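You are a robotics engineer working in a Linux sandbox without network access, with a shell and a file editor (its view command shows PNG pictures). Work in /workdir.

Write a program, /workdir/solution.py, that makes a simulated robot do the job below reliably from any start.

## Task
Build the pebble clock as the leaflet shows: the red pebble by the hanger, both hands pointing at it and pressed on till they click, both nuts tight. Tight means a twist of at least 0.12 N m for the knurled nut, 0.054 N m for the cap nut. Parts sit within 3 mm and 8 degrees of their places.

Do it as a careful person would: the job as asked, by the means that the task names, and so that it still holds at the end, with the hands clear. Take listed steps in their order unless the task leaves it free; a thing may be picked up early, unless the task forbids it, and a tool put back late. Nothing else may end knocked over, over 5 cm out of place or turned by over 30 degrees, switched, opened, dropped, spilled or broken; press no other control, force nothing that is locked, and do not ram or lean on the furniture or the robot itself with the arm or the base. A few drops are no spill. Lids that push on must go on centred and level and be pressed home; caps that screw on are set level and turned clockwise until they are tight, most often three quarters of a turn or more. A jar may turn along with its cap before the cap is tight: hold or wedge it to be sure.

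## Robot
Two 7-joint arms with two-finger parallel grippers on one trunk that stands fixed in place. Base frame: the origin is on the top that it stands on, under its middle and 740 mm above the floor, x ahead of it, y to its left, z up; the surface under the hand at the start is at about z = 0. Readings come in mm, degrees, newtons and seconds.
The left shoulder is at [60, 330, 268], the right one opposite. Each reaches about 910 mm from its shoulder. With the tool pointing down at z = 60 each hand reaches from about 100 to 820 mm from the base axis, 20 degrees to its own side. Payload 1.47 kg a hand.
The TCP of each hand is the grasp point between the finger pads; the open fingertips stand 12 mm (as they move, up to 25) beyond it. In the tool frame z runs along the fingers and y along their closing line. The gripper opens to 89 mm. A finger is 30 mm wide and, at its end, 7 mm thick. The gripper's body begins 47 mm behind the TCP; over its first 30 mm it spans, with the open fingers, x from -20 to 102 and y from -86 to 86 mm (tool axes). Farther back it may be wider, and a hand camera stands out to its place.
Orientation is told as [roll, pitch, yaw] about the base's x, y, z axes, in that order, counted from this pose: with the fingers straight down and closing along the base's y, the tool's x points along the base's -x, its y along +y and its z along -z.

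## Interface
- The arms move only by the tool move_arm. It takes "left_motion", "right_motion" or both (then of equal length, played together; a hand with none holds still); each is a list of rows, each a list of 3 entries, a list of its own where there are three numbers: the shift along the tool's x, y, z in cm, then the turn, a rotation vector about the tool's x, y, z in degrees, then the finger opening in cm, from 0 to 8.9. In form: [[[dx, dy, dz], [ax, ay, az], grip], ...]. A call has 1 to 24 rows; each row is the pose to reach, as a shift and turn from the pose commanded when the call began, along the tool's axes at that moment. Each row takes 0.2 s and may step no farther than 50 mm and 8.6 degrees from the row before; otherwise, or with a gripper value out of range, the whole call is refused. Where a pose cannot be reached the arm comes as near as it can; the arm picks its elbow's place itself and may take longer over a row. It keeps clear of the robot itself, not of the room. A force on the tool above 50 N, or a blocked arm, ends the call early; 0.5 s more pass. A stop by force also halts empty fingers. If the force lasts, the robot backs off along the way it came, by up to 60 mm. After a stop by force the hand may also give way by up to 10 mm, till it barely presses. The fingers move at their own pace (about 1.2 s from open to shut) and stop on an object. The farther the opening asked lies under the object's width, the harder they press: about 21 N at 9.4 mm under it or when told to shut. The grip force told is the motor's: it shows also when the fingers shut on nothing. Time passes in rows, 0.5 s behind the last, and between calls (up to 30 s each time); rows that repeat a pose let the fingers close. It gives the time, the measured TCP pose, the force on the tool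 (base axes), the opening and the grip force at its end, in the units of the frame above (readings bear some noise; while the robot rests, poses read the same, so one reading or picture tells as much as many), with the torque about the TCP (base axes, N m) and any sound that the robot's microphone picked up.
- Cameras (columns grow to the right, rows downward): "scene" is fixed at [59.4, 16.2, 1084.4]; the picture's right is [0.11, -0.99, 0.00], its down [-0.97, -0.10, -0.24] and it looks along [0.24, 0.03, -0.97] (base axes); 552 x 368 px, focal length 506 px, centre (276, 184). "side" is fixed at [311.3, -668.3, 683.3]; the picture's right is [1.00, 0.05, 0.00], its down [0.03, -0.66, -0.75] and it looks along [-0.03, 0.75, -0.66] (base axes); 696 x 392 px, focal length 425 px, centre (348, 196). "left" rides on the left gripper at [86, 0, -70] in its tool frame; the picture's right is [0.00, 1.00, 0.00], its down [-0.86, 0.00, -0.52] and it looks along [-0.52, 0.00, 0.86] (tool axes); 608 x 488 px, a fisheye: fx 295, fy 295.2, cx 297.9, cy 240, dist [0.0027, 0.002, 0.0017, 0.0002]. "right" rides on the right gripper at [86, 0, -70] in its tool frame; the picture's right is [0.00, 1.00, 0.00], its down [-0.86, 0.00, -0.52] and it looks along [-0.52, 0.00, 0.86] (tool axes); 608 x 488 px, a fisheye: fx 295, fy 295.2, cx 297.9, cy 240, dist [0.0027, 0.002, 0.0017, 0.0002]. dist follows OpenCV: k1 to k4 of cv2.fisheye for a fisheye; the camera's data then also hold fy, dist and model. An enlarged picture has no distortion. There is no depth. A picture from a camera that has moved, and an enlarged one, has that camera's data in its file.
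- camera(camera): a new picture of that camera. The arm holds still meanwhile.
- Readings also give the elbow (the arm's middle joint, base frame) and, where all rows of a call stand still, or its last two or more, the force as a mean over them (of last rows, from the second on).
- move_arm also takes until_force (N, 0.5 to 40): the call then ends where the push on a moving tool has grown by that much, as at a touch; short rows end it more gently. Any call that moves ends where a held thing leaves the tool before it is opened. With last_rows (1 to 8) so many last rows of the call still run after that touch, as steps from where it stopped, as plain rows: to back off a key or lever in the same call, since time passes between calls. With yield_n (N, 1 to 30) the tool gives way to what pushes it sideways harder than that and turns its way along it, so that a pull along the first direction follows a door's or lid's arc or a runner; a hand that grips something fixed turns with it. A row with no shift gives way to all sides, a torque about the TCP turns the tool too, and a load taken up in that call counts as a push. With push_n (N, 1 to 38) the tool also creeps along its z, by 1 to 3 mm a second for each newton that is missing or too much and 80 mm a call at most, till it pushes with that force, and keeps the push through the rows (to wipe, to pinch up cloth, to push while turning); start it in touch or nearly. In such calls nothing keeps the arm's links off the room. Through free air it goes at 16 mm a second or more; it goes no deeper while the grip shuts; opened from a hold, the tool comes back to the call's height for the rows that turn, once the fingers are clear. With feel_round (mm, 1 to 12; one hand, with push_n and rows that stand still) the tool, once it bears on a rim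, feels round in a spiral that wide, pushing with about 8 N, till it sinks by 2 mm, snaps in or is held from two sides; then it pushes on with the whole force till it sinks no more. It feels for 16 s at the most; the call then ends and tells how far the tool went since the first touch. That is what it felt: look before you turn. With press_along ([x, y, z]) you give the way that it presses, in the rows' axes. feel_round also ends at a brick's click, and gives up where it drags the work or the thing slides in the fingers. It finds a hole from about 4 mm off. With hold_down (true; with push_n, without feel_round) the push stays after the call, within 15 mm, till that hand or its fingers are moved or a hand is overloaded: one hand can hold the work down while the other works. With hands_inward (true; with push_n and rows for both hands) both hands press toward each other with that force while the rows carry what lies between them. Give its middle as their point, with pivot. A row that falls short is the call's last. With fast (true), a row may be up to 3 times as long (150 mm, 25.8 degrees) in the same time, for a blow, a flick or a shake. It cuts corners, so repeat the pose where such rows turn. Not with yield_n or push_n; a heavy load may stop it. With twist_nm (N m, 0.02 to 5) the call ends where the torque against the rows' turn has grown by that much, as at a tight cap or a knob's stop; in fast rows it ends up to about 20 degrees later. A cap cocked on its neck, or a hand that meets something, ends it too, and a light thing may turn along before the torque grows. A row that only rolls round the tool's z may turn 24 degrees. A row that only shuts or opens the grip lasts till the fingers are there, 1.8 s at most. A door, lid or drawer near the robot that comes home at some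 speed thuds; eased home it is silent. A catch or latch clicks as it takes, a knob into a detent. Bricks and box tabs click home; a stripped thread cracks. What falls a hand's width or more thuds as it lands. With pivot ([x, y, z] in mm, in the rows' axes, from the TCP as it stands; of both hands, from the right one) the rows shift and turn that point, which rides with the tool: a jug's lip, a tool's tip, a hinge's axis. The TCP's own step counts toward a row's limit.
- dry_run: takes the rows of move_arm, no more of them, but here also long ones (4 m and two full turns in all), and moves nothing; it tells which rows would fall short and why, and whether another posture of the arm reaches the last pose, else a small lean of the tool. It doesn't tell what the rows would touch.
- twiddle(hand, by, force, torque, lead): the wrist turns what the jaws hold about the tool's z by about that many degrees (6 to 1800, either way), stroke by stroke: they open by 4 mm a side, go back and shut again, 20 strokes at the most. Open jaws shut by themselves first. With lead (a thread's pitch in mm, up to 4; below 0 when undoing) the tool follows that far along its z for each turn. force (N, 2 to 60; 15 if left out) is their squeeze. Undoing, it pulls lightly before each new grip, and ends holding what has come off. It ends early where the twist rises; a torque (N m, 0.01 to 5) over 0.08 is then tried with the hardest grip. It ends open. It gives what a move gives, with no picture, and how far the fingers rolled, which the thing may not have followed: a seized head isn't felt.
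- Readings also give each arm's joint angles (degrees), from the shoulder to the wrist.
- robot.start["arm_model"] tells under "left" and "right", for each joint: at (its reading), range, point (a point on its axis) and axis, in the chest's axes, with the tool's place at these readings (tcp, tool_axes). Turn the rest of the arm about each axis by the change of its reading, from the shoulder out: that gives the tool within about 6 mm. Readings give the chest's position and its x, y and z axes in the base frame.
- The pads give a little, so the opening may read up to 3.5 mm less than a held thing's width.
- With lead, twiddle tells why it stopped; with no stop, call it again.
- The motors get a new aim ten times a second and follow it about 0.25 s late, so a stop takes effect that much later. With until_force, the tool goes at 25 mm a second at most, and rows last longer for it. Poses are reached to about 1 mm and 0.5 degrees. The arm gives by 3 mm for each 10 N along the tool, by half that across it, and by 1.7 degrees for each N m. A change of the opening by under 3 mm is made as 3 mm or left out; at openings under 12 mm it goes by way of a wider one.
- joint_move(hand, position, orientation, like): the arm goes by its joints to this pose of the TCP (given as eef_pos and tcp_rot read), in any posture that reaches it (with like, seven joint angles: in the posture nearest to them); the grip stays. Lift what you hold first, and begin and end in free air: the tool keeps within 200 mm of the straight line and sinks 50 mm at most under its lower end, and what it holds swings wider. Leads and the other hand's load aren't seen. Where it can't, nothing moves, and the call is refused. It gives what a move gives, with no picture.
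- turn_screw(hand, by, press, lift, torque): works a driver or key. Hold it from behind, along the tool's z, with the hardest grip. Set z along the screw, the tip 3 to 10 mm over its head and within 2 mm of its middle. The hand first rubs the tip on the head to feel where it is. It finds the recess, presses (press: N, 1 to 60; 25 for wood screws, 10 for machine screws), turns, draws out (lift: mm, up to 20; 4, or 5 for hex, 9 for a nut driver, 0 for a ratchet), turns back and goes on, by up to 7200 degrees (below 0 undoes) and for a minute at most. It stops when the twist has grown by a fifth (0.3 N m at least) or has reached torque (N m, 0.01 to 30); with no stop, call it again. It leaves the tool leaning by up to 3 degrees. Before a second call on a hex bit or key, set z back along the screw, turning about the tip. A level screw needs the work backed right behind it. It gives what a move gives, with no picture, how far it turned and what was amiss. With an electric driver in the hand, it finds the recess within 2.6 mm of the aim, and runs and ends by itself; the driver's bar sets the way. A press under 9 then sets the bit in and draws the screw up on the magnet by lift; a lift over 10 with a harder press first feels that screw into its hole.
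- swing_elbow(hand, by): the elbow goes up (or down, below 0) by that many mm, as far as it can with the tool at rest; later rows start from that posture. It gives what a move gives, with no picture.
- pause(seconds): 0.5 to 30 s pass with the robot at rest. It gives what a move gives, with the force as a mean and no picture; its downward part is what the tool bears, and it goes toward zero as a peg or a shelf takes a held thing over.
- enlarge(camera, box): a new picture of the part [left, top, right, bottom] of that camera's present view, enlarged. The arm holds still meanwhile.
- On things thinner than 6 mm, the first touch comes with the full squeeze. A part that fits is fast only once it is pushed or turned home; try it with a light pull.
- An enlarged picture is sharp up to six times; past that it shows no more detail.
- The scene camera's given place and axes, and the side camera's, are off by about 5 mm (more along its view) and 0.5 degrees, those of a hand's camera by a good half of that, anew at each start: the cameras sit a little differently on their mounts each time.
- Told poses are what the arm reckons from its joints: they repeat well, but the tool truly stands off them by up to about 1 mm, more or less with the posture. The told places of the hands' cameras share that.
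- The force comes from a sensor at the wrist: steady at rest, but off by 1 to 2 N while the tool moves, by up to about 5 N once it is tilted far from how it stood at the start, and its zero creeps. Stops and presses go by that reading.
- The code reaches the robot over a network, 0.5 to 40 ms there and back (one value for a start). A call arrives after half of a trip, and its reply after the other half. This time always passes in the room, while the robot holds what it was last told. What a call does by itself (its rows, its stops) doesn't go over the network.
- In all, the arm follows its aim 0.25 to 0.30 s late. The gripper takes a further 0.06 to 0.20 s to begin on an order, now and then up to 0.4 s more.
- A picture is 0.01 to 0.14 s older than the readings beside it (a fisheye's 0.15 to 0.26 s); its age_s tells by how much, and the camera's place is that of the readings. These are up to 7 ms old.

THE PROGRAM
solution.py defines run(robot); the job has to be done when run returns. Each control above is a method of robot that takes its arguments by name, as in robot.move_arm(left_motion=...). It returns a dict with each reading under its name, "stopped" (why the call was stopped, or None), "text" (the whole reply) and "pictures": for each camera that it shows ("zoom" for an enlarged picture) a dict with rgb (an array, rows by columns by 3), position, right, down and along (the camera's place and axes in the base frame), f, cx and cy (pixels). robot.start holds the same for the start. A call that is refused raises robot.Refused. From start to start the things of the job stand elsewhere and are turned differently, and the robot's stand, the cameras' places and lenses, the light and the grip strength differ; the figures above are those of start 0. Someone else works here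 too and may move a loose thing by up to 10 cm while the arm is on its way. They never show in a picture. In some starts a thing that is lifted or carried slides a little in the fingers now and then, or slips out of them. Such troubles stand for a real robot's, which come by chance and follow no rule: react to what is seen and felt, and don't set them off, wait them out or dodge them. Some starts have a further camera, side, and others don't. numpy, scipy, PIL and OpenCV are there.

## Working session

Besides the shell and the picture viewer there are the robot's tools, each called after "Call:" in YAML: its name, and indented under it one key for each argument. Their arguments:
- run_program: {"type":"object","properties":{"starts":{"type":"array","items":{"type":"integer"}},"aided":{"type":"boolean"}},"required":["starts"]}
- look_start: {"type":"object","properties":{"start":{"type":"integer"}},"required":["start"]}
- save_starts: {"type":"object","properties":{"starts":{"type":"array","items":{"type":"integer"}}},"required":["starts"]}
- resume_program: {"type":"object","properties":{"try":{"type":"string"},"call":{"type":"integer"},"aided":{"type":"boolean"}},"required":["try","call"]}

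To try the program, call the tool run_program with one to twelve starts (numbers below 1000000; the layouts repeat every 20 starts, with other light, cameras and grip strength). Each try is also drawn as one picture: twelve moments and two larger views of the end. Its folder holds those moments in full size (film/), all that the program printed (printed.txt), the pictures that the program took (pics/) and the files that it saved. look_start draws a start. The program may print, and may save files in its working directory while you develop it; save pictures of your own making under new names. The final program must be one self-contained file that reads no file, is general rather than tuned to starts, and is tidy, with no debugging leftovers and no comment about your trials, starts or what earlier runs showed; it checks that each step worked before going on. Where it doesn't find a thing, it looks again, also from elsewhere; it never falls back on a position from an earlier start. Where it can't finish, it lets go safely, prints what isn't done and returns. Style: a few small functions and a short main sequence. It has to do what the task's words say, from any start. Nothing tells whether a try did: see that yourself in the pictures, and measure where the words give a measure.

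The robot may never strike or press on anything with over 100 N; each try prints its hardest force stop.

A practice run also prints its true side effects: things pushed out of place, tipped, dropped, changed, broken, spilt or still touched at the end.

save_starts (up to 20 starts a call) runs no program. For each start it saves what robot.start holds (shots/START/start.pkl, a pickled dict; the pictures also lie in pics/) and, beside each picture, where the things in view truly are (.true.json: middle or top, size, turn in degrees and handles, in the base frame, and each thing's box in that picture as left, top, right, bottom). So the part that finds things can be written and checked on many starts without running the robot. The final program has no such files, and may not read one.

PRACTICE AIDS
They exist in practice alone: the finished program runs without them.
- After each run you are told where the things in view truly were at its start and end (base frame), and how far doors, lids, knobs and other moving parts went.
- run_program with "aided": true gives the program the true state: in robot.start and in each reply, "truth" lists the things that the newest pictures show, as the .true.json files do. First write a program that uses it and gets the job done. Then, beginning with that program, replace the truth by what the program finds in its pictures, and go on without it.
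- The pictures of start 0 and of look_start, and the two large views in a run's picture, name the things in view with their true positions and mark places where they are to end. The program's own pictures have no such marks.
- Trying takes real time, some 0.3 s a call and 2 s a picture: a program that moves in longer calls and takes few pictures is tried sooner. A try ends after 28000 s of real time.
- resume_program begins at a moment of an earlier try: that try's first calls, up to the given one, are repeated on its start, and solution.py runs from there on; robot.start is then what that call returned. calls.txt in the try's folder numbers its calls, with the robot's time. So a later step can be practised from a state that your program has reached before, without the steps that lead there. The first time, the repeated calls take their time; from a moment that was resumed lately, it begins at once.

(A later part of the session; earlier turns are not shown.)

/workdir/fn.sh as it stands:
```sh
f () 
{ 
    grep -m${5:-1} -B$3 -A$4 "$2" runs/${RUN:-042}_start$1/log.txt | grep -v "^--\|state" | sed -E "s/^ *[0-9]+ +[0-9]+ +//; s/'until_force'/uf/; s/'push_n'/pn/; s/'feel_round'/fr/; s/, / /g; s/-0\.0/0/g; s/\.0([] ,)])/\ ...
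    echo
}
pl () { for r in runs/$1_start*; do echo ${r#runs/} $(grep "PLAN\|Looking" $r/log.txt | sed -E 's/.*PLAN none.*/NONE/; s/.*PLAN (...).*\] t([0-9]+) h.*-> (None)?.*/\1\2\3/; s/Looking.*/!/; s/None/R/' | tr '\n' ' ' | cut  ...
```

```bash
cd /workdir && . ./fn.sh; pl 056; for r in runs/056_start*; do echo ${r#runs/} $(grep -c FITTED $r/log.txt) $(grep "Not done" $r/log.txt | sed 's/[a-z]* pebble,//g' | tr -s ' '); done; python3 yw.py 056
```

```text
056_start60 knu0 ! knu0R knu0 hou0 min26R min0 cap0 ! cap90R cap90R cap91R cap0
056_start61 knu0 ! knu0 knu180R knu92R knu0 hou0 ! min0 cap0R ! cap0R cap0
056_start63 knu0 ! knu0 hou0 min0 cap0 ! cap89R cap90R cap0R cap0
056_start64 knu0 ! knu89R knu0 knu180R ! knu180R knu91R knu0 hou0 ! min0 cap0R ! cap0
056_start65 knu0 ! knu0 hou0 min0 cap0R ! cap87R cap92R cap0R cap0
056_start66 knu0 ! knu0 hou0 min11 cap0 ! cap0
056_start67 knu0R ! NONE NONE NONE NONE knu180R knu92R knu0 hou0 min0 ! ! ! min0R min0 cap0R ! cap90R cap86R cap89R cap87R cap89R cap0
056_start68 knu0 ! NONE ! NONE ! NONE ! NONE ! NONE ! NONE ! NONE ! NONE !
056_start69 knu0 ! knu91R knu0 knu180R knu92R knu0 hou15 min0 cap0 ! cap91R cap90R cap89R cap87R cap88R cap87R cap89R cap92R cap90R cap86R cap87R cap88R cap91R cap88R cap87R cap87R
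056_start72 knu0 ! knu0 knu180R ! knu180R ! knu180R knu92R knu0 hou0 min0 cap0 ! cap0
056_start73 knu0 ! knu0 knu180R ! knu180R knu89R knu0 hou0 min0 cap0R ! cap88R cap90R cap89R cap90R cap89R cap91R cap90R cap90R cap90R cap89R cap90R cap88R cap92R cap0
056_start78 knu0 ! knu90R knu0 hou0 min0 cap0 ! cap88R cap86R cap89R cap90R cap87R cap86R cap0
056_start60 4 Not done: grey pebble
056_start61 4 Not done: grey pebble
056_start63 4 Not done: grey pebble
056_start64 4 Not done: grey pebble
056_start65 4 Not done: grey pebble
056_start66 4 Not done: grey pebble
056_start67 4 Not done: grey pebble
056_start68 0 Not done: knurled nut, hour hand, minute hand, cap nut
056_start69 3
056_start72 4 Not done: grey pebble
056_start73 4 Not done: grey pebble
056_start78 4 Not done: grey pebble
056_start60 !dropped on purpose 
   hou lean10 off-12.5 tip10: T+1 (OK n31 .72 -2) T+2 P+1* O+1 (OK n22 .88 +1) 
   min lean0 off0.0 tip0: T+0 (OK n53 .89 +0) T+0 P+0* O+0 (OK n88 .88 -0) !dropped on purpose
056_start61 !dropped on purpose 
   hou lean-10 off12.5 tip10: T+0 (NO n7 .00 +0) O-4 (NO n20 .00 +3) (OK n15 .82 -1) P-2* !the part slipped out of the fingers O-2 (OK n10 .82 -1) 
   min lean-20 off12.5 tip20: T+1 (NO n5 .00 +0) O-1 (OK n42 .72 -1) G+0 T+0 P+0* O+0 (OK n42 .76 -1) !dropped on purpose
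056_start63 !dropped on purpose 
   hou lean0 off10.7 tip0: T+0 (OK n56 .76 -1) T+0 P+1* O+1 (OK n18 .87 +1) 
   min lean-20 off12.5 tip20: T+1 (OK n71 .92 +1) T+1 P+1* O+1 (OK n77 .89 +1) !dropped on purpose
056_start64 !dropped on purpose !the knurled nut is no longer where it was 
   hou lean0 off12.5 tip0: T+0 (OK n61 .87 -0) T+0 O+0 (OK n106 .87 -0) P+1* !the part slipped out of the fingers (OK n12 .90 +0) 
   min lean-28 off12.5 tip28: T+0 (NO n7 .00 +0) O+1 (OK n42 .74 +0) G+0 T+0 P+0* O+0 (OK n42 .82 -1) !dropped on purpose
056_start65 !dropped on purpose 
   hou lean0 off10.7 tip0: T+0 (OK n76 .81 +0) T+0 P+0* O+0 (OK n96 .79 -0) 
   min lean-28 off12.5 tip28: T+0 (OK n66 .91 +1) T-1 P-1* O-1 (OK n86 .92 -0) !dropped on purpose
056_start66 !dropped on purpose 
   hou lean0 off10.7 tip0: T+0 (OK n51 .86 -1) T+1 P+1* O+1 (OK n88 .87 +1) 
   min lean-20 off12.5 tip30: T+0 (NO n9 .00 +0) O-3 (OK n40 .66 -4) G+1 T+3 P+3* O+3 (OK n38 .85 +3) !dropped on purpose
056_start67 !dropped on purpose 
   hou lean-20 off12.5 tip20: T+0 (OK n49 .88 +0) T+0 P+0* O+0 (OK n71 .89 -1) 
   min lean-28 off12.5 tip28: !the minute hand is not in the fingers !the right arm has no free way !the right arm has no free way 
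   min lean0 off-12.5 tip0: T+0 (OK n13 .77 +0) T+0 P+0* O+0 (OK n49 .79 -1) !dropped on purpose
056_start68 !dropped on purpose !a part is out of reach !a part is out of reach !a part is out of reach !a part is out of reach !a part is out of reach !a part is out of reach !a part is out of reach !a part is out of reach
056_start69 !dropped on purpose 
   hou lean-14 off12.5 tip0: T-2 (OK n51 .87 -1) T-1 P+1* O+1 (OK n84 .85 +1) 
   min lean-10 off12.5 tip10: T+0 (OK n60 .88 +0) T+0 P+0* O+0 (OK n82 .88 +0) !dropped on purpose
056_start72 !dropped on purpose !the knurled nut is no longer where it was !the knurled nut is no longer where it was 
   hou lean0 off-7.0 tip0: T-1 (NO n4 .00 +0) O+4 (OK n110 .81 +2) G+1 T+0 P+0* O+0 (OK n112 .87 +1) 
   min lean10 off-12.5 tip10: T+0 (NO n5 .00 +0) O+3 (OK n123 .82 +4) G+3 T+1 P+1* O+1 (OK n95 .84 +1) !dropped on purpose
056_start73 !dropped on purpose !the knurled nut is no longer where it was 
   hou lean0 off-0.0 tip0: T+0 (NO n1 .00 +0) O-1 (OK n85 .83 -2) G-1 T+1 P+1* O+1 (OK n87 .89 +2) 
   min lean-28 off12.5 tip28: T+0 (NO n6 .00 +0) O+4 (OK n43 .74 -0) G+1 T+1 P+1* O+0 (OK n44 .87 +1) !dropped on purpose
056_start78 !dropped on purpose 
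   hou lean-28 off12.5 tip28: T-1 (OK n53 .88 -2) T+1 P+1* O+1 (OK n66 .89 +1) 
   min lean0 off-0.0 tip0: T+0 (OK n57 .85 -0) T+0 P+0* O+0 (OK n88 .80 -0) !dropped on purpose
```

```bash
cd /workdir && . ./fn.sh; for s in 60 63 65 69 73 78; do echo $s; grep "PLAN cap" runs/056_start$s/log.txt | sed -E 's/.*PLAN cap nu//; s/, / /g; s/\.0([] ])/\1/g' | cut -c1-170 | head -7; done; RUN=056 W=180 f 69 'PLAN cap.* t8' 0 14 2
```

```text
60
 [285.6 -253.4 18.3] t0 h-47 l yaw -240 lean 0 roll -0 off 0 depth 1.2 w 13.8 hold 1.4 -> [0 0] [299 71 90] yaw -240 tip 0 t0 short 0 cost [47.1] 5.2s
 [301.3 27.4 41.2] t90 h-166 r yaw 14 lean 0 roll 0 off -10.7 depth 4.3 w 13.8 hold 4.2 -> None [518 -296 31] yaw -241 tip 38 t52 short 0 cost [inf 35.7] 3.0s
 [520 -302.8 7.3] t90 h-58 r yaw -238 lean 0 roll 0 off -10.7 depth 4.3 w 13.8 hold 4 -> None [548 -371 31] yaw -238 tip 38 t52 short 0 cost [inf 34.2] 2.1s
 [551.7 -379.5 7.4] t91 h-63 r yaw -243 lean 0 roll 0 off -10.7 depth 4.3 w 13.8 hold 4.2 -> None [530 -279 30] yaw -228 tip 46 t45 short 0 cost [inf 34.6] 2.2s
 [530.8 -282 4.5] t0 h141 r yaw -211 lean 0 roll 0 off 0 depth 1.2 w 13.7 hold 1.4 -> [0 0] [298 70 90] yaw -211 tip 0 t0 short 0 cost [28.2] 4.3s
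63
 [276.5 -277 18.3] t0 h-65 l yaw -139 lean 0 roll 0 off 0 depth 1.2 w 13.8 hold 1.4 -> [0 0] [326 71 90] yaw -139 tip 0 t0 short 0 cost [49] 3.4s
 [193.6 -127.5 6.7] t89 h1 r yaw -179 lean -28 roll -0 off 12.5 depth 3.2 w 13.7 hold 2.2 -> None [524 -327 29] yaw -134 tip 10 t51 short 1.5 cost [inf 52.9] 1.6s
 [537.1 -310.9 7.1] t90 h49 r yaw -131 lean 10 roll -0 off -10.7 depth 4.3 w 13.8 hold 4.2 -> None [551 -250 29] yaw -86 tip 54 t46 short 0 cost [inf 39.6] 1.8s
 [550.1 -245.2 4.8] t0 h146 r yaw 88 lean 0 roll -0 off -10.7 depth 3.2 w 13.8 hold 3.4 -> None [495 -309 27] yaw -242 tip 0 t0 short 0.2 cost [inf 17.8] 3.3s
 [490.3 -299.9 4.4] t0 h132 r yaw -70 lean 0 roll 0 off 0 depth 1.2 w 13.7 hold 1.4 -> [0 0] [326 71 90] yaw -70 tip 0 t0 short 0 cost [28.5] 5.1s
65
 [306.6 -242.6 12.6] t0 h-94 r yaw -147 lean -28 roll -0 off 12.5 depth 1.2 w 13.7 hold 1.4 -> None [550 -405 32] yaw -132 tip 28 t0 short 0 cost [inf 34.9] 3.4s
 [311 -169 14.7] t87 h-136 r yaw -136 lean 0 roll 1 off 10.7 depth 4.3 w 13.8 hold 4.2 -> None [552 -332 31] yaw -241 tip 35 t52 short 0 cost [inf 57.2] 2.1s
 [549.7 -327.3 7.3] t92 h119 r yaw -61 lean 10 roll 0 off -10.7 depth 4.3 w 13.8 hold 3.9 -> None [550 -280 29] yaw -91 tip 54 t48 short 0 cost [inf 44.1] 2.6s
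 [548.2 -276 4.5] t0 h-25 r yaw -267 lean -20 roll -0 off 12.5 depth 2 w 13.8 hold 2.1 -> None [550 -356 31] yaw -267 tip 20 t0 short 0 cost [inf 27.1] 5.1s
 [549.3 -360.7 5.1] t0 h-138 r yaw -153 lean 0 roll 0 off 0 depth 1.2 w 13.8 hold 1.4 -> [0 0] [311 55 90] yaw -153 tip 0 t0 short 0 cost [28.7] 3.6s
69
 [288.9 -260.3 18.7] t0 h-75 r yaw -149 lean 0 roll 0 off -0 depth 1.2 w 13.8 hold 1.4 -> [0 0] [324 36 90] yaw -149 tip 0 t0 short 0 cost [47.2] 3.6s
 [307.3 -203.1 14.9] t91 h-151 l yaw 29 lean 30 roll 0 off -10.7 depth 3.2 w 13.8 hold 2.9 -> None [505 386 30] yaw 89 tip 54 t67 short 0 cost [inf 110.3] 7.1s
 [503.4 372.3 7.2] t90 h-91 l yaw -91 lean 0 roll 0 off 10.7 depth 4.3 w 13.8 hold 4.1 -> None [475 318 32] yaw -91 tip 35 t55 short 0 cost [inf 38] 3.0s
 [474.3 311.5 7.2] t89 h-90 l yaw 90 lean 20 roll 0 off -10.7 depth 4.3 w 13.8 hold 4.2 -> None [548 355 29] yaw -255 tip 54 t55 short 0 cost [inf 64] 1.9s
 [550 340.3 7.3] t87 h-74 l yaw -74 lean -20 roll 0 off 10.7 depth 4.3 w 13.8 hold 3.8 -> None [474 348 31] yaw -74 tip 35 t72 short 0 cost [inf 85.1] 1.8s
 [474.7 343.3 7.5] t88 h-77 l yaw -77 lean 0 roll 0 off 10.7 depth 4.3 w 13.7 hold 4.1 -> None [459 288 31] yaw -77 tip 35 t53 short 0 cost [inf 35] 1.4s
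 [460.3 282 7] t87 h-79 l yaw -259 lean 20 roll -0 off -10.7 depth 4.3 w 13.8 hold 4.2 -> None [506 385 29] yaw 86 tip 54 t53 short 0 cost [inf 65.3] 2.0s
73
 [305.6 -280.1 12.3] t0 h7 r yaw -166 lean -10 roll -0 off 12.5 depth 2 w 13.7 hold 2.2 -> None [542 -347 30] yaw -166 tip 10 t0 short 0 cost [inf 24] 3.7s
 [298.7 1.5 41.3] t88 h-164 r yaw 16 lean 0 roll -0 off -10.7 depth 4.3 w 13.7 hold 4.2 -> None [550 -304 31] yaw -89 tip 38 t50 short 0 cost [inf 35.9] 2.3s
 [550.2 -294.9 7.1] t90 h91 r yaw -269 lean 0 roll 0 off 10.7 depth 4.3 w 13.8 hold 4.2 -> None [552 -378 32] yaw -239 tip 35 t55 short 0 cost [inf 41.9] 1.6s
 [550.3 -371.9 7.3] t89 h121 r yaw -59 lean 0 roll 0 off -10.7 depth 4.3 w 13.8 hold 3.9 -> None [550 -289 31] yaw -89 tip 38 t51 short 0 cost [inf 33.8] 2.1s
 [550.6 -280.1 7.3] t90 h92 r yaw -268 lean -10 roll 0 off 10.7 depth 4.3 w 13.8 hold 4.1 -> None [552 -438 31] yaw -238 tip 35 t65 short 0 cost [inf 63.9] 1.9s
 [550.7 -433.3 7.3] t89 h123 r yaw -57 lean 0 roll -0 off -9 depth 4.3 w 13.8 hold 4 -> None [535 -276 31] yaw -87 tip 38 t51 short 0.9 cost [inf 45.4] 1.6s
 [536.5 -265.5 7.4] t91 h91 r yaw -269 lean -10 roll 0 off 7 depth 4.3 w 13.8 hold 4.2 -> None [552 -351 31] yaw -254 tip 35 t66 short 1.8 cost [inf 88.9] 1.6s
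78
 [300.6 -334.5 12.4] t0 h91 r yaw -257 lean 0 roll -0 off 0 depth 1.2 w 13.8 hold 1.4 -> [0 0] [303 16 90] yaw -257 tip 0 t0 short 0 cost [47.4] 5.1s
 [315.1 -148.1 7.4] t88 h-94 r yaw 86 lean 0 roll 1 off -9 depth 5.4 w 13.7 hold 5.3 -> None [547 -341 31] yaw -229 tip 38 t50 short 1.8 cost [inf 37.5] 1.9s
 [552.5 -346.3 7.3] t86 h-48 r yaw -227 lean 0 roll -1 off -10.7 depth 4.3 w 13.8 hold 3.9 -> None [548 -416 31] yaw -242 tip 38 t48 short 0.1 cost [inf 34.8] 2.4s
 [551.7 -424.5 7.3] t89 h-61 r yaw -241 lean 0 roll -0 off -10.7 depth 4.3 w 13.8 hold 4.2 -> None [548 -326 31] yaw -241 tip 38 t51 short 0 cost [inf 32] 1.9s
 [552.1 -333.6 7.1] t90 h-62 r yaw -242 lean 0 roll 0 off -10.7 depth 4.3 w 13.7 hold 4.1 -> None [548 -416 31] yaw -242 tip 38 t52 short 0 cost [inf 32.2] 2.7s
 [552.2 -423.7 7.4] t87 h-62 r yaw -242 lean 0 roll -0 off -10.7 depth 4.3 w 13.8 hold 4.3 -> None [548 -326 31] yaw -242 tip 38 t49 short 0 cost [inf 30.2] 2.0s
 [552.1 -333.9 7.3] t86 h-60 r yaw -240 lean 0 roll -0 off -10.7 depth 4.3 w 13.7 hold 4.1 -> None [548 -413 30] yaw -255 tip 46 t40 short 0.1 cost [inf 30.6] 2.0s
PLAN cap nu [474.3 311.5 7.2] t89 h-90 l yaw 90 lean 20 roll 0 off -10.7 depth 4.3 w 13.8 hold 4.2 -> None [548 355 29] yaw -255 tip 54 t55 short 0 cost [inf 64] 1.9s
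inspect #635 cap nu [474.3 311.5 7.2] t89 h-90 n 57 sc 0.75 fill 0.97 OK ('d' [-0.1 0.1 0] [0 0 0]) | true none
#640 l 3 {uf: 4} [474 309.1 30.2] [1 20 89] F [-0.7 -0.5 0.3] g22.8/0 
#641 l 1 {} [474.1 309.1 30.3] [1 20 89] F [-0.7 -0.5 0.5] g14.0/24 
#642 l 3 {uf: 6} [474.5 309 103.3] [1 20 89] F [-0.8 -0.3 -0.3] g14.0/24 
#645 l 2 {uf: 3} [547.3 354.9 29.4] [1 54 105] F [-0.9 -0.2 0.1] g14.0/24 
#646 l 1 {} [547.3 354.8 29.3] [1 54 105] F [-0.8 -0.4 0.2] g23.2/0 
route l [486 344 112] [552 410 112] [[398 302 112] [431 335 112]]
locate brass [550 345 9] 3 l [('knu' 0 0.32) ('cap' 0.72 0.68)] -> cap nu [550 340.3 7.3] t87 h-74 | true none 12s
PLAN cap nu [550 340.3 7.3] t87 h-74 l yaw -74 lean -20 roll 0 off 10.7 depth 4.3 w 13.8 hold 3.8 -> None [474 348 31] yaw -74 tip 35 t72 short 0 cost [inf 85.1] 1.8s
inspect #662 cap nu [550 340.3 7.3] t87 h-74 n 60 sc 0.72 fill 0.99 OK ('d' [0.3 0.2 0] [0 0 -4]) | true none
#667 l 3 {uf: 4} [551.1 337.6 30.7] [0 -20 -74] F [-0.5 -0.5 0.1] g22.4/0 
#668 l 1 {} [551.1 337.6 30.6] [0 -20 -74] F [-0.6 -0.3 0.2] g14.0/26 
#669 l 3 {uf: 6} [550.6 338.1 104.9] [0 -20 -74] F [-0.8 -0.2 0] g14.0/26 
#672 l 2 {uf: 3} [473.9 347.8 31.3] [0 -35 -74] F [-0.5 -0.3 0.2] g14.0/26  STOP2 touch
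#673 l 1 {} [473.8 347.7 31.3] [0 -35 -74] F [-0.8 -0.2 0.2] g23.2/0 
locate brass [475 345 8] 3 l [('knu' 0.52 0.33) ('cap' 0.72 0.73)] -> cap nu [474.7 343.3 7.5] t88 h-77 | true none 11s
PLAN cap nu [474.7 343.3 7.5] t88 h-77 l yaw -77 lean 0 roll 0 off 10.7 depth 4.3 w 13.7 hold 4.1 -> None [459 288 31] yaw -77 tip 35 t53 short 0 cost [inf 35] 1.4s
route l [419 311 111] [477 333 99] [[392 298 111] [435 315 99]]
inspect #688 cap nu [474.7 343.3 7.5] t88 h-77 n 58 sc 0.83 fill 0.99 OK ('d' [0.4 0 0] [0 0 4]) | true none
#693 l 3 {uf: 4} [476.4 332.2 28] [0 0 -77] F [-0.6 -0.5 0.3] g22.8/0 
#694 l 1 {} [477.4 331.9 27.6] [0 0 -77] F [-0.6 -0.2 0.2] g14.0/24 
#695 l 3 {uf: 6} [477 332.3 101.6] [0 0 -77] F [-0.8 -0.2 0] g14.0/23 
```

```bash
cd /workdir && ls && wc -l src/*.py && cat src/f_plan.py
```

```text
base.py
cal.py
col.py
dev.py
e1.py
e10.py
e11.py
e12.py
e13.py
e14.py
e15.py
e16.py
e17.py
e18.py
e19.py
e2.py
e20.py
e21.py
e22.py
e23.py
e24.py
e25.py
e26.py
e27.py
e28.py
e29.py
e3.py
e30.py
e31.py
e32.py
e33.py
e34.py
e35.py
e36.py
e37.py
e4.py
e5.py
e6.py
e7.py
e8.py
e9.py
ed.py
exp1.py
exp2.py
fn.sh
gs.py
lg.sh
lib.py
m1.py
m2.py
m3.py
m4.py
mk.sh
mont.py
off.py
p1.py
p2.py
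pics
radii.pkl
runs
shape.py
shape2.py
shape_black.pkl
shape_grey.pkl
shape_red.pkl
shots
solution.py
solution_047.py
solution_054.py
src
src_036
src_039
src_042
src_044
src_045
src_046
src_047
src_053
st.py
start0
t1.py
t10.py
t11.py
t12.py
t13.py
t14.py
t15.py
t16.py
t17.py
t18.py
t19.py
t2.py
t20.py
t21.py
t22.py
t3.py
t30.py
t31.py
t32.py
t33.py
t34.py
t35.py
t36.py
t37.py
t38.py
t39.py
t4.py
t40.py
t41.py
t42.py
t43.py
t44.py
t45.py
t46.py
t47.py
t48.py
t49.py
t5.py
t50.py
t6.py
t7.py
t8.py
t9.py
tr.py
v
v1.py
x1.py
x2.py
x3.py
yw.py
yw2.py
   98 src/a_base.py
  132 src/b_kit.py
  240 src/c_see.py
  244 src/d_table.py
  267 src/e_arm.py
  195 src/f_plan.py
  489 src/g_job.py
 1665 total


# ---------------------------------------------------------------- planning a move

LEANS = (-35, -28, -20, -10, 0, 10, 20, 30, 38, 46, 54)
GRIPS = grid((0, -3.5, 3.5, -7, 7, -9, 9, -10.7, 10.7, -12.5, 12.5),     # across the pads
             (0, 1.2, 2, 3.2, 4.3, 5.4, 6.3, 7.2))                       # and into them
YAWS = np.arange(0, 360, 15.)


def closing_lines(part, round_piece):
    """Nearly level directions in which the fingers can close on the part."""
    axis = part.R[:, 2]
    lines = np.array([spin(yaw)[:, 0] for yaw in heading(np.cross(UP, axis) + [0, 1e-6, 0]) + YAWS])
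    if 'hand' in part.kind:
        lines = np.array([part.R @ spin(FLAT + yaw)[:, 0] for yaw in YAWS])
    elif round_piece:
        lines -= np.outer(lines @ axis, axis)
    return [unit(y) for y in lines if np.linalg.norm(y) > .8 and abs(unit(y)[2]) < .5]


def grasps(part, space, piece=0, faces=False):
    """For each way of holding the tool: its places round a piece of the part, and their costs.

    A flat part on its edge can also be taken by the upper half of its faces."""
    axis, body = part.R[:, 2], part.pieces()[piece] + 4 * faces * UP
    middle = body.mean(0) if piece == PEG or faces else part.p
    for y in (axis, -axis) if faces else closing_lines(part, piece == PEG or part.kind.endswith('nut')):
        down = unit(y * y[2] - UP)
        level = np.c_[np.cross(y, down), y, down]
        coaxial = np.clip(np.degrees(np.arctan2(-axis @ level[:, 0], -axis @ down)), LEANS[0], LEANS[-1])
        for lean in {*LEANS, round(coaxial)}:
            R = level @ rot([0, lean, 0])
            local = (body - middle) @ R
            low, high = local[:, 1].min(), local[:, 1].max()
            contacts = np.array([local[abs(local[:, 1] - side) < .4].mean(0) for side in (low, high)])
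            hold = np.min([np.minimum(15 - abs(GRIPS[:, 0] + x), GRIPS[:, 1] - z) for x, _, z in contacts], 0)
            places = middle - np.c_[GRIPS[:, 0], np.full(len(GRIPS), -(low + high) / 2), TIP - GRIPS[:, 1]] @ R.T
            grasp = SimpleNamespace(R=R, lean=lean, piece=piece, faces=faces, width=high - low,
                                    opening=round(high - low + 9))
            grasp.hand = gripper_points(round(grasp.width), grasp.opening)
            costs = (space.crowding(places, R, grasp.hand) + np.where(hold > -.5, 45 * np.exp(-hold / 2.2), np.inf)
                     + dist(*contacts[:, ::2]) + abs(lean) / 8 + 40 * abs(y[2]) + abs(GRIPS[:, 0]) / 5)
            if piece == PEG:
                fingers = (places - part.p)[:, None] + grasp.hand[0] @ R.T
                costs[((fingers @ axis > -10.6) & (dist(fingers, 0) < 16)).any(1)] = np.inf
            if np.isfinite(costs).any():
                yield grasp, places, costs


def seat_goals(table, seats, part, grasp):
    """How a part that is held this way can go onto one of the seats."""
    R, fit = upright(part.R), FITS[part.kind]
    askew = angle(grasp.R[:, 2], -part.R[:, 2])
    if part.kind.endswith('nut'):
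        costs = np.where((askew < 3) & (GRIPS[:, 0] == 0), 0, np.inf)
    elif 'hand' in part.kind:
        unseen = part.R[:, 0] @ grasp.R[:, 0] < 0       # the blade points away from the camera
        costs = askew * .6 + 8 * unseen + 60 * (round(heading(grasp.R[:, 1] @ part.R) - FLAT) % 45 > 0)
    else:
        costs = askew * .2
    yaws = [table.dial.yaw - heading(R[:, 0])] if 'hand' in part.kind else YAWS
    places = np.array([table.dial.seat(*seat) for seat in seats])
    if askew < 60:
        yield costs, SimpleNamespace(R=R, places=places, yaws=yaws, reach=fit.reach, slack=fit.slack, seats=seats)


def rest_goals(spots, part, grasp):
    """How it can be laid on a free spot, so that it is easier to take from there.

    A part that is held by its faces is set on its rim, tipped so far that it falls flat."""
    y = grasp.R[:, 1]
    rolls = (-45, 45) if grasp.faces else ()
    for lean, roll in [(lean, 0) for lean in {*LEANS, grasp.lean}] + [(grasp.lean, roll) for roll in rolls]:
        R = rot(unit(np.cross(y, UP)) * roll) @ rot(y * (lean - grasp.lean)) @ part.R
        height, tilt = -(np.vstack(SHAPES[part.kind]) @ R[2]).min(), angle(R[:, 2], UP)
        cost = min(5 * tilt, max(115 - tilt, 0) / 2) if 'pebble' in part.kind else tilt / 3 + 2 * max(tilt - 52, 0)
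        height, slack = (height + 3.5, 0) if roll else (height + .3, 6)
        yield cost + (abs(lean) + abs(roll)) / 8, SimpleNamespace(
            R=R, places=spots + UP * height, yaws=YAWS, reach=height - 1.9, slack=slack, seats=None)


def offer_goals(dial, side, part, grasp):
    """How the hand of one side, lying level, can hold a pebble out by its peg for the other hand."""
    for sign, height in ((1, 150), (-1, 195)):
        R = tool(90 * side * sign, 89 * sign) @ grasp.R.T @ part.R
        places = np.array([[x, dial.p[1] - 40 * side, height] for x in (290, 340)])
        if R[2, 2] > .6:
            yield angle(R[:, 2], UP) / 3, SimpleNamespace(R=R, places=places, yaws=range(-45, 46, 15),
                                                          reach=np.inf, slack=0, seats=None)


def free_spots(heights, near):
    """A few places on the bare table with room all round."""
    room = cv2.distanceTransform(np.uint8(heights == 0), cv2.DIST_L2, 5)
    spots, chosen = grid(range(130, 560, 15), range(-525, 530, 15), [0]), []
    reach = dist(abs(spots), [60, 330, 0])
    costs = np.maximum(85 - lookup(room, cells(spots)), 0) * 8 + np.maximum(340 - reach, 0) * 2 + dist(spots, near) / 2
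    for spot in spots[np.argsort(costs)[:250]]:
        if len(chosen) < 5 and all(dist(spot, other) > 70 for other in chosen):
            chosen.append(spot)
    return np.array(chosen)


def plan_move(arms, part, choices, goals, space, noise):
    """The best arm, grasp and tool pose for bringing the part to one of its goals."""
    def options():
        for grasp, places, costs in choices:
            for extra, goal in goals(part, grasp):
                turn = goal.R @ part.R.T
                below = -(grasp.hand[0] @ (turn @ grasp.R)[2]).min() - (places - part.p) @ turn[2]
                short = np.maximum(below - goal.reach, 0)
                total = np.where(short < goal.slack + .05, costs + extra + 3 * short, np.inf)
                k = total.argmin()
                yield total[k] + noise(), (grasp, places[k], goal, short[k])

    def access(arm, p, R, grasp):
        over = arm.above(p, R)
        return arm.strain(p, R) + arm.strain(over, R) / 2 + space.crowding(over, R, grasp.hand)

    def with_arm(grasp, p, goal, short):
        for arm in arms:
            yield access(arm, p, grasp.R, grasp) + 4 * arm.parked + noise(), (arm, grasp, p, goal, short)

    def with_place(arm, grasp, p, goal, short):
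        for yaw in goal.yaws:
            turn = spin(yaw) @ goal.R @ part.R.T
            R, places = turn @ grasp.R, goal.places + UP * short + turn @ (p - part.p)
            for k, cost in enumerate(space.crowding(places + UP, R, grasp.hand)):
                yield cost + abs(wrap(yaw)) / 40 + noise(), (SimpleNamespace(
                    arm=arm, part=part, grasp=grasp, pick=p, place=places[k], R=R, short=short,
                    seat=goal.seats and goal.seats[k]),)

    def reachable(plan):
        yield access(plan.arm, plan.place, plan.R, plan.grasp), plan

    return cheapest(options(), with_arm, with_place, reachable, limit=250)


def plan_part(arms, table, part, seats, noise, others=()):
    """Straight onto a seat where that is safe; else into the other hand, or to a free spot, lying better."""
    heights, around = table.heights(but=part), Space(table.heights(but=part, more=[*part.pieces()[1:], *others]))
    space, choices = Space(heights), list(grasps(part, around))
    if part.kind.endswith(('hand', 'knurled nut')) and abs(part.R[2, 2]) < .4:
        choices += grasps(part, space, faces=True)
    plans = [plan_move(arms, part, choices, functools.partial(seat_goals, table, seats), space, noise)]
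    if plans[0][0] > 55 and 'pebble' in part.kind and part.tilt() > 70:
        pegs = list(grasps(part, space, PEG))
        plans += [plan_move([arm], part, pegs, functools.partial(offer_goals, table.dial, arm.side), space, noise)
                  for arm in arms]
    if min(cost for cost, _ in plans) > 70:
        goals = functools.partial(rest_goals, free_spots(raise_to(heights.copy(), part.pieces()), part.p))
        cost, plan = plan_move(arms, part, choices, goals, space, noise)
        plans.append((cost + 40 + 30 * (len(plans) > 1), plan))
    return min(plans, key=lambda plan: plan[0])[1]


def plan_rest(table, plan, noise):
    """A tool pose for laying down a part that is in the fingers already."""
    heights, grasp = table.heights(), [(plan.grasp, plan.pick[None], np.zeros(1))]
    goals = functools.partial(rest_goals, free_spots(heights, plan.arm.pose()[0]))
    rest = plan_move([plan.arm], plan.part, grasp, goals, Space(heights), noise)[1]
    return (rest.place, rest.R) if rest else (plan.pick, plan.grasp.R)


def way_out(dial, part):
    """The shortest shift that frees a part which lies partly under the dial."""
    over = morph(fill(SIZE, [cells(s) for s in (dial.body(), *dial.solids())]), cv2.MORPH_DILATE, 7)
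    for shift in np.vstack([circle(radius, 0) for radius in range(0, 40, 3)]):
        if part.p[2] < FACE and not lookup(over, cells(part.points() + shift)).any():
            return shift
    return np.zeros(3)


def viewpoint(arm, space, target, views, noise):
    """A tool pose from which the camera sees the target freely and from a new side."""
    (p0, R0), hand = arm.pose(), gripper_points(OPEN, OPEN)

    def ways():
        for azimuth, elevation in grid(range(0, 360, 30), (45, 60, 78)):
            way = spin(azimuth) @ rot([0, -elevation, 0])[:, 0]
            alike = sum(max(55 - angle(way, view.p - target), 0) for view in views)
            yield space.obstruction(target, way) + 2 * alike + elevation / 10 + noise(), (azimuth, way)

    def poses(azimuth, way):
        for turn, lean, distance in grid((-40, 0, 40), (-20, 0), (200, 260)):
            R = tool(azimuth + 180 + turn, lean)
            p = target + way * distance - R @ CAMERA
            if angle(hand[0] - CAMERA, -way @ R).min() > 13:
                yield (distance - 200 - lean) / 5 + dist(p, p0) / 50, (p, R)

    def checked(p, R):
        yield space.crowding(p - 8 * UP, R, hand) + arm.strain(p, R, haste=.08), (p, R)

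    return cheapest(ways(), poses, checked)[1]
```

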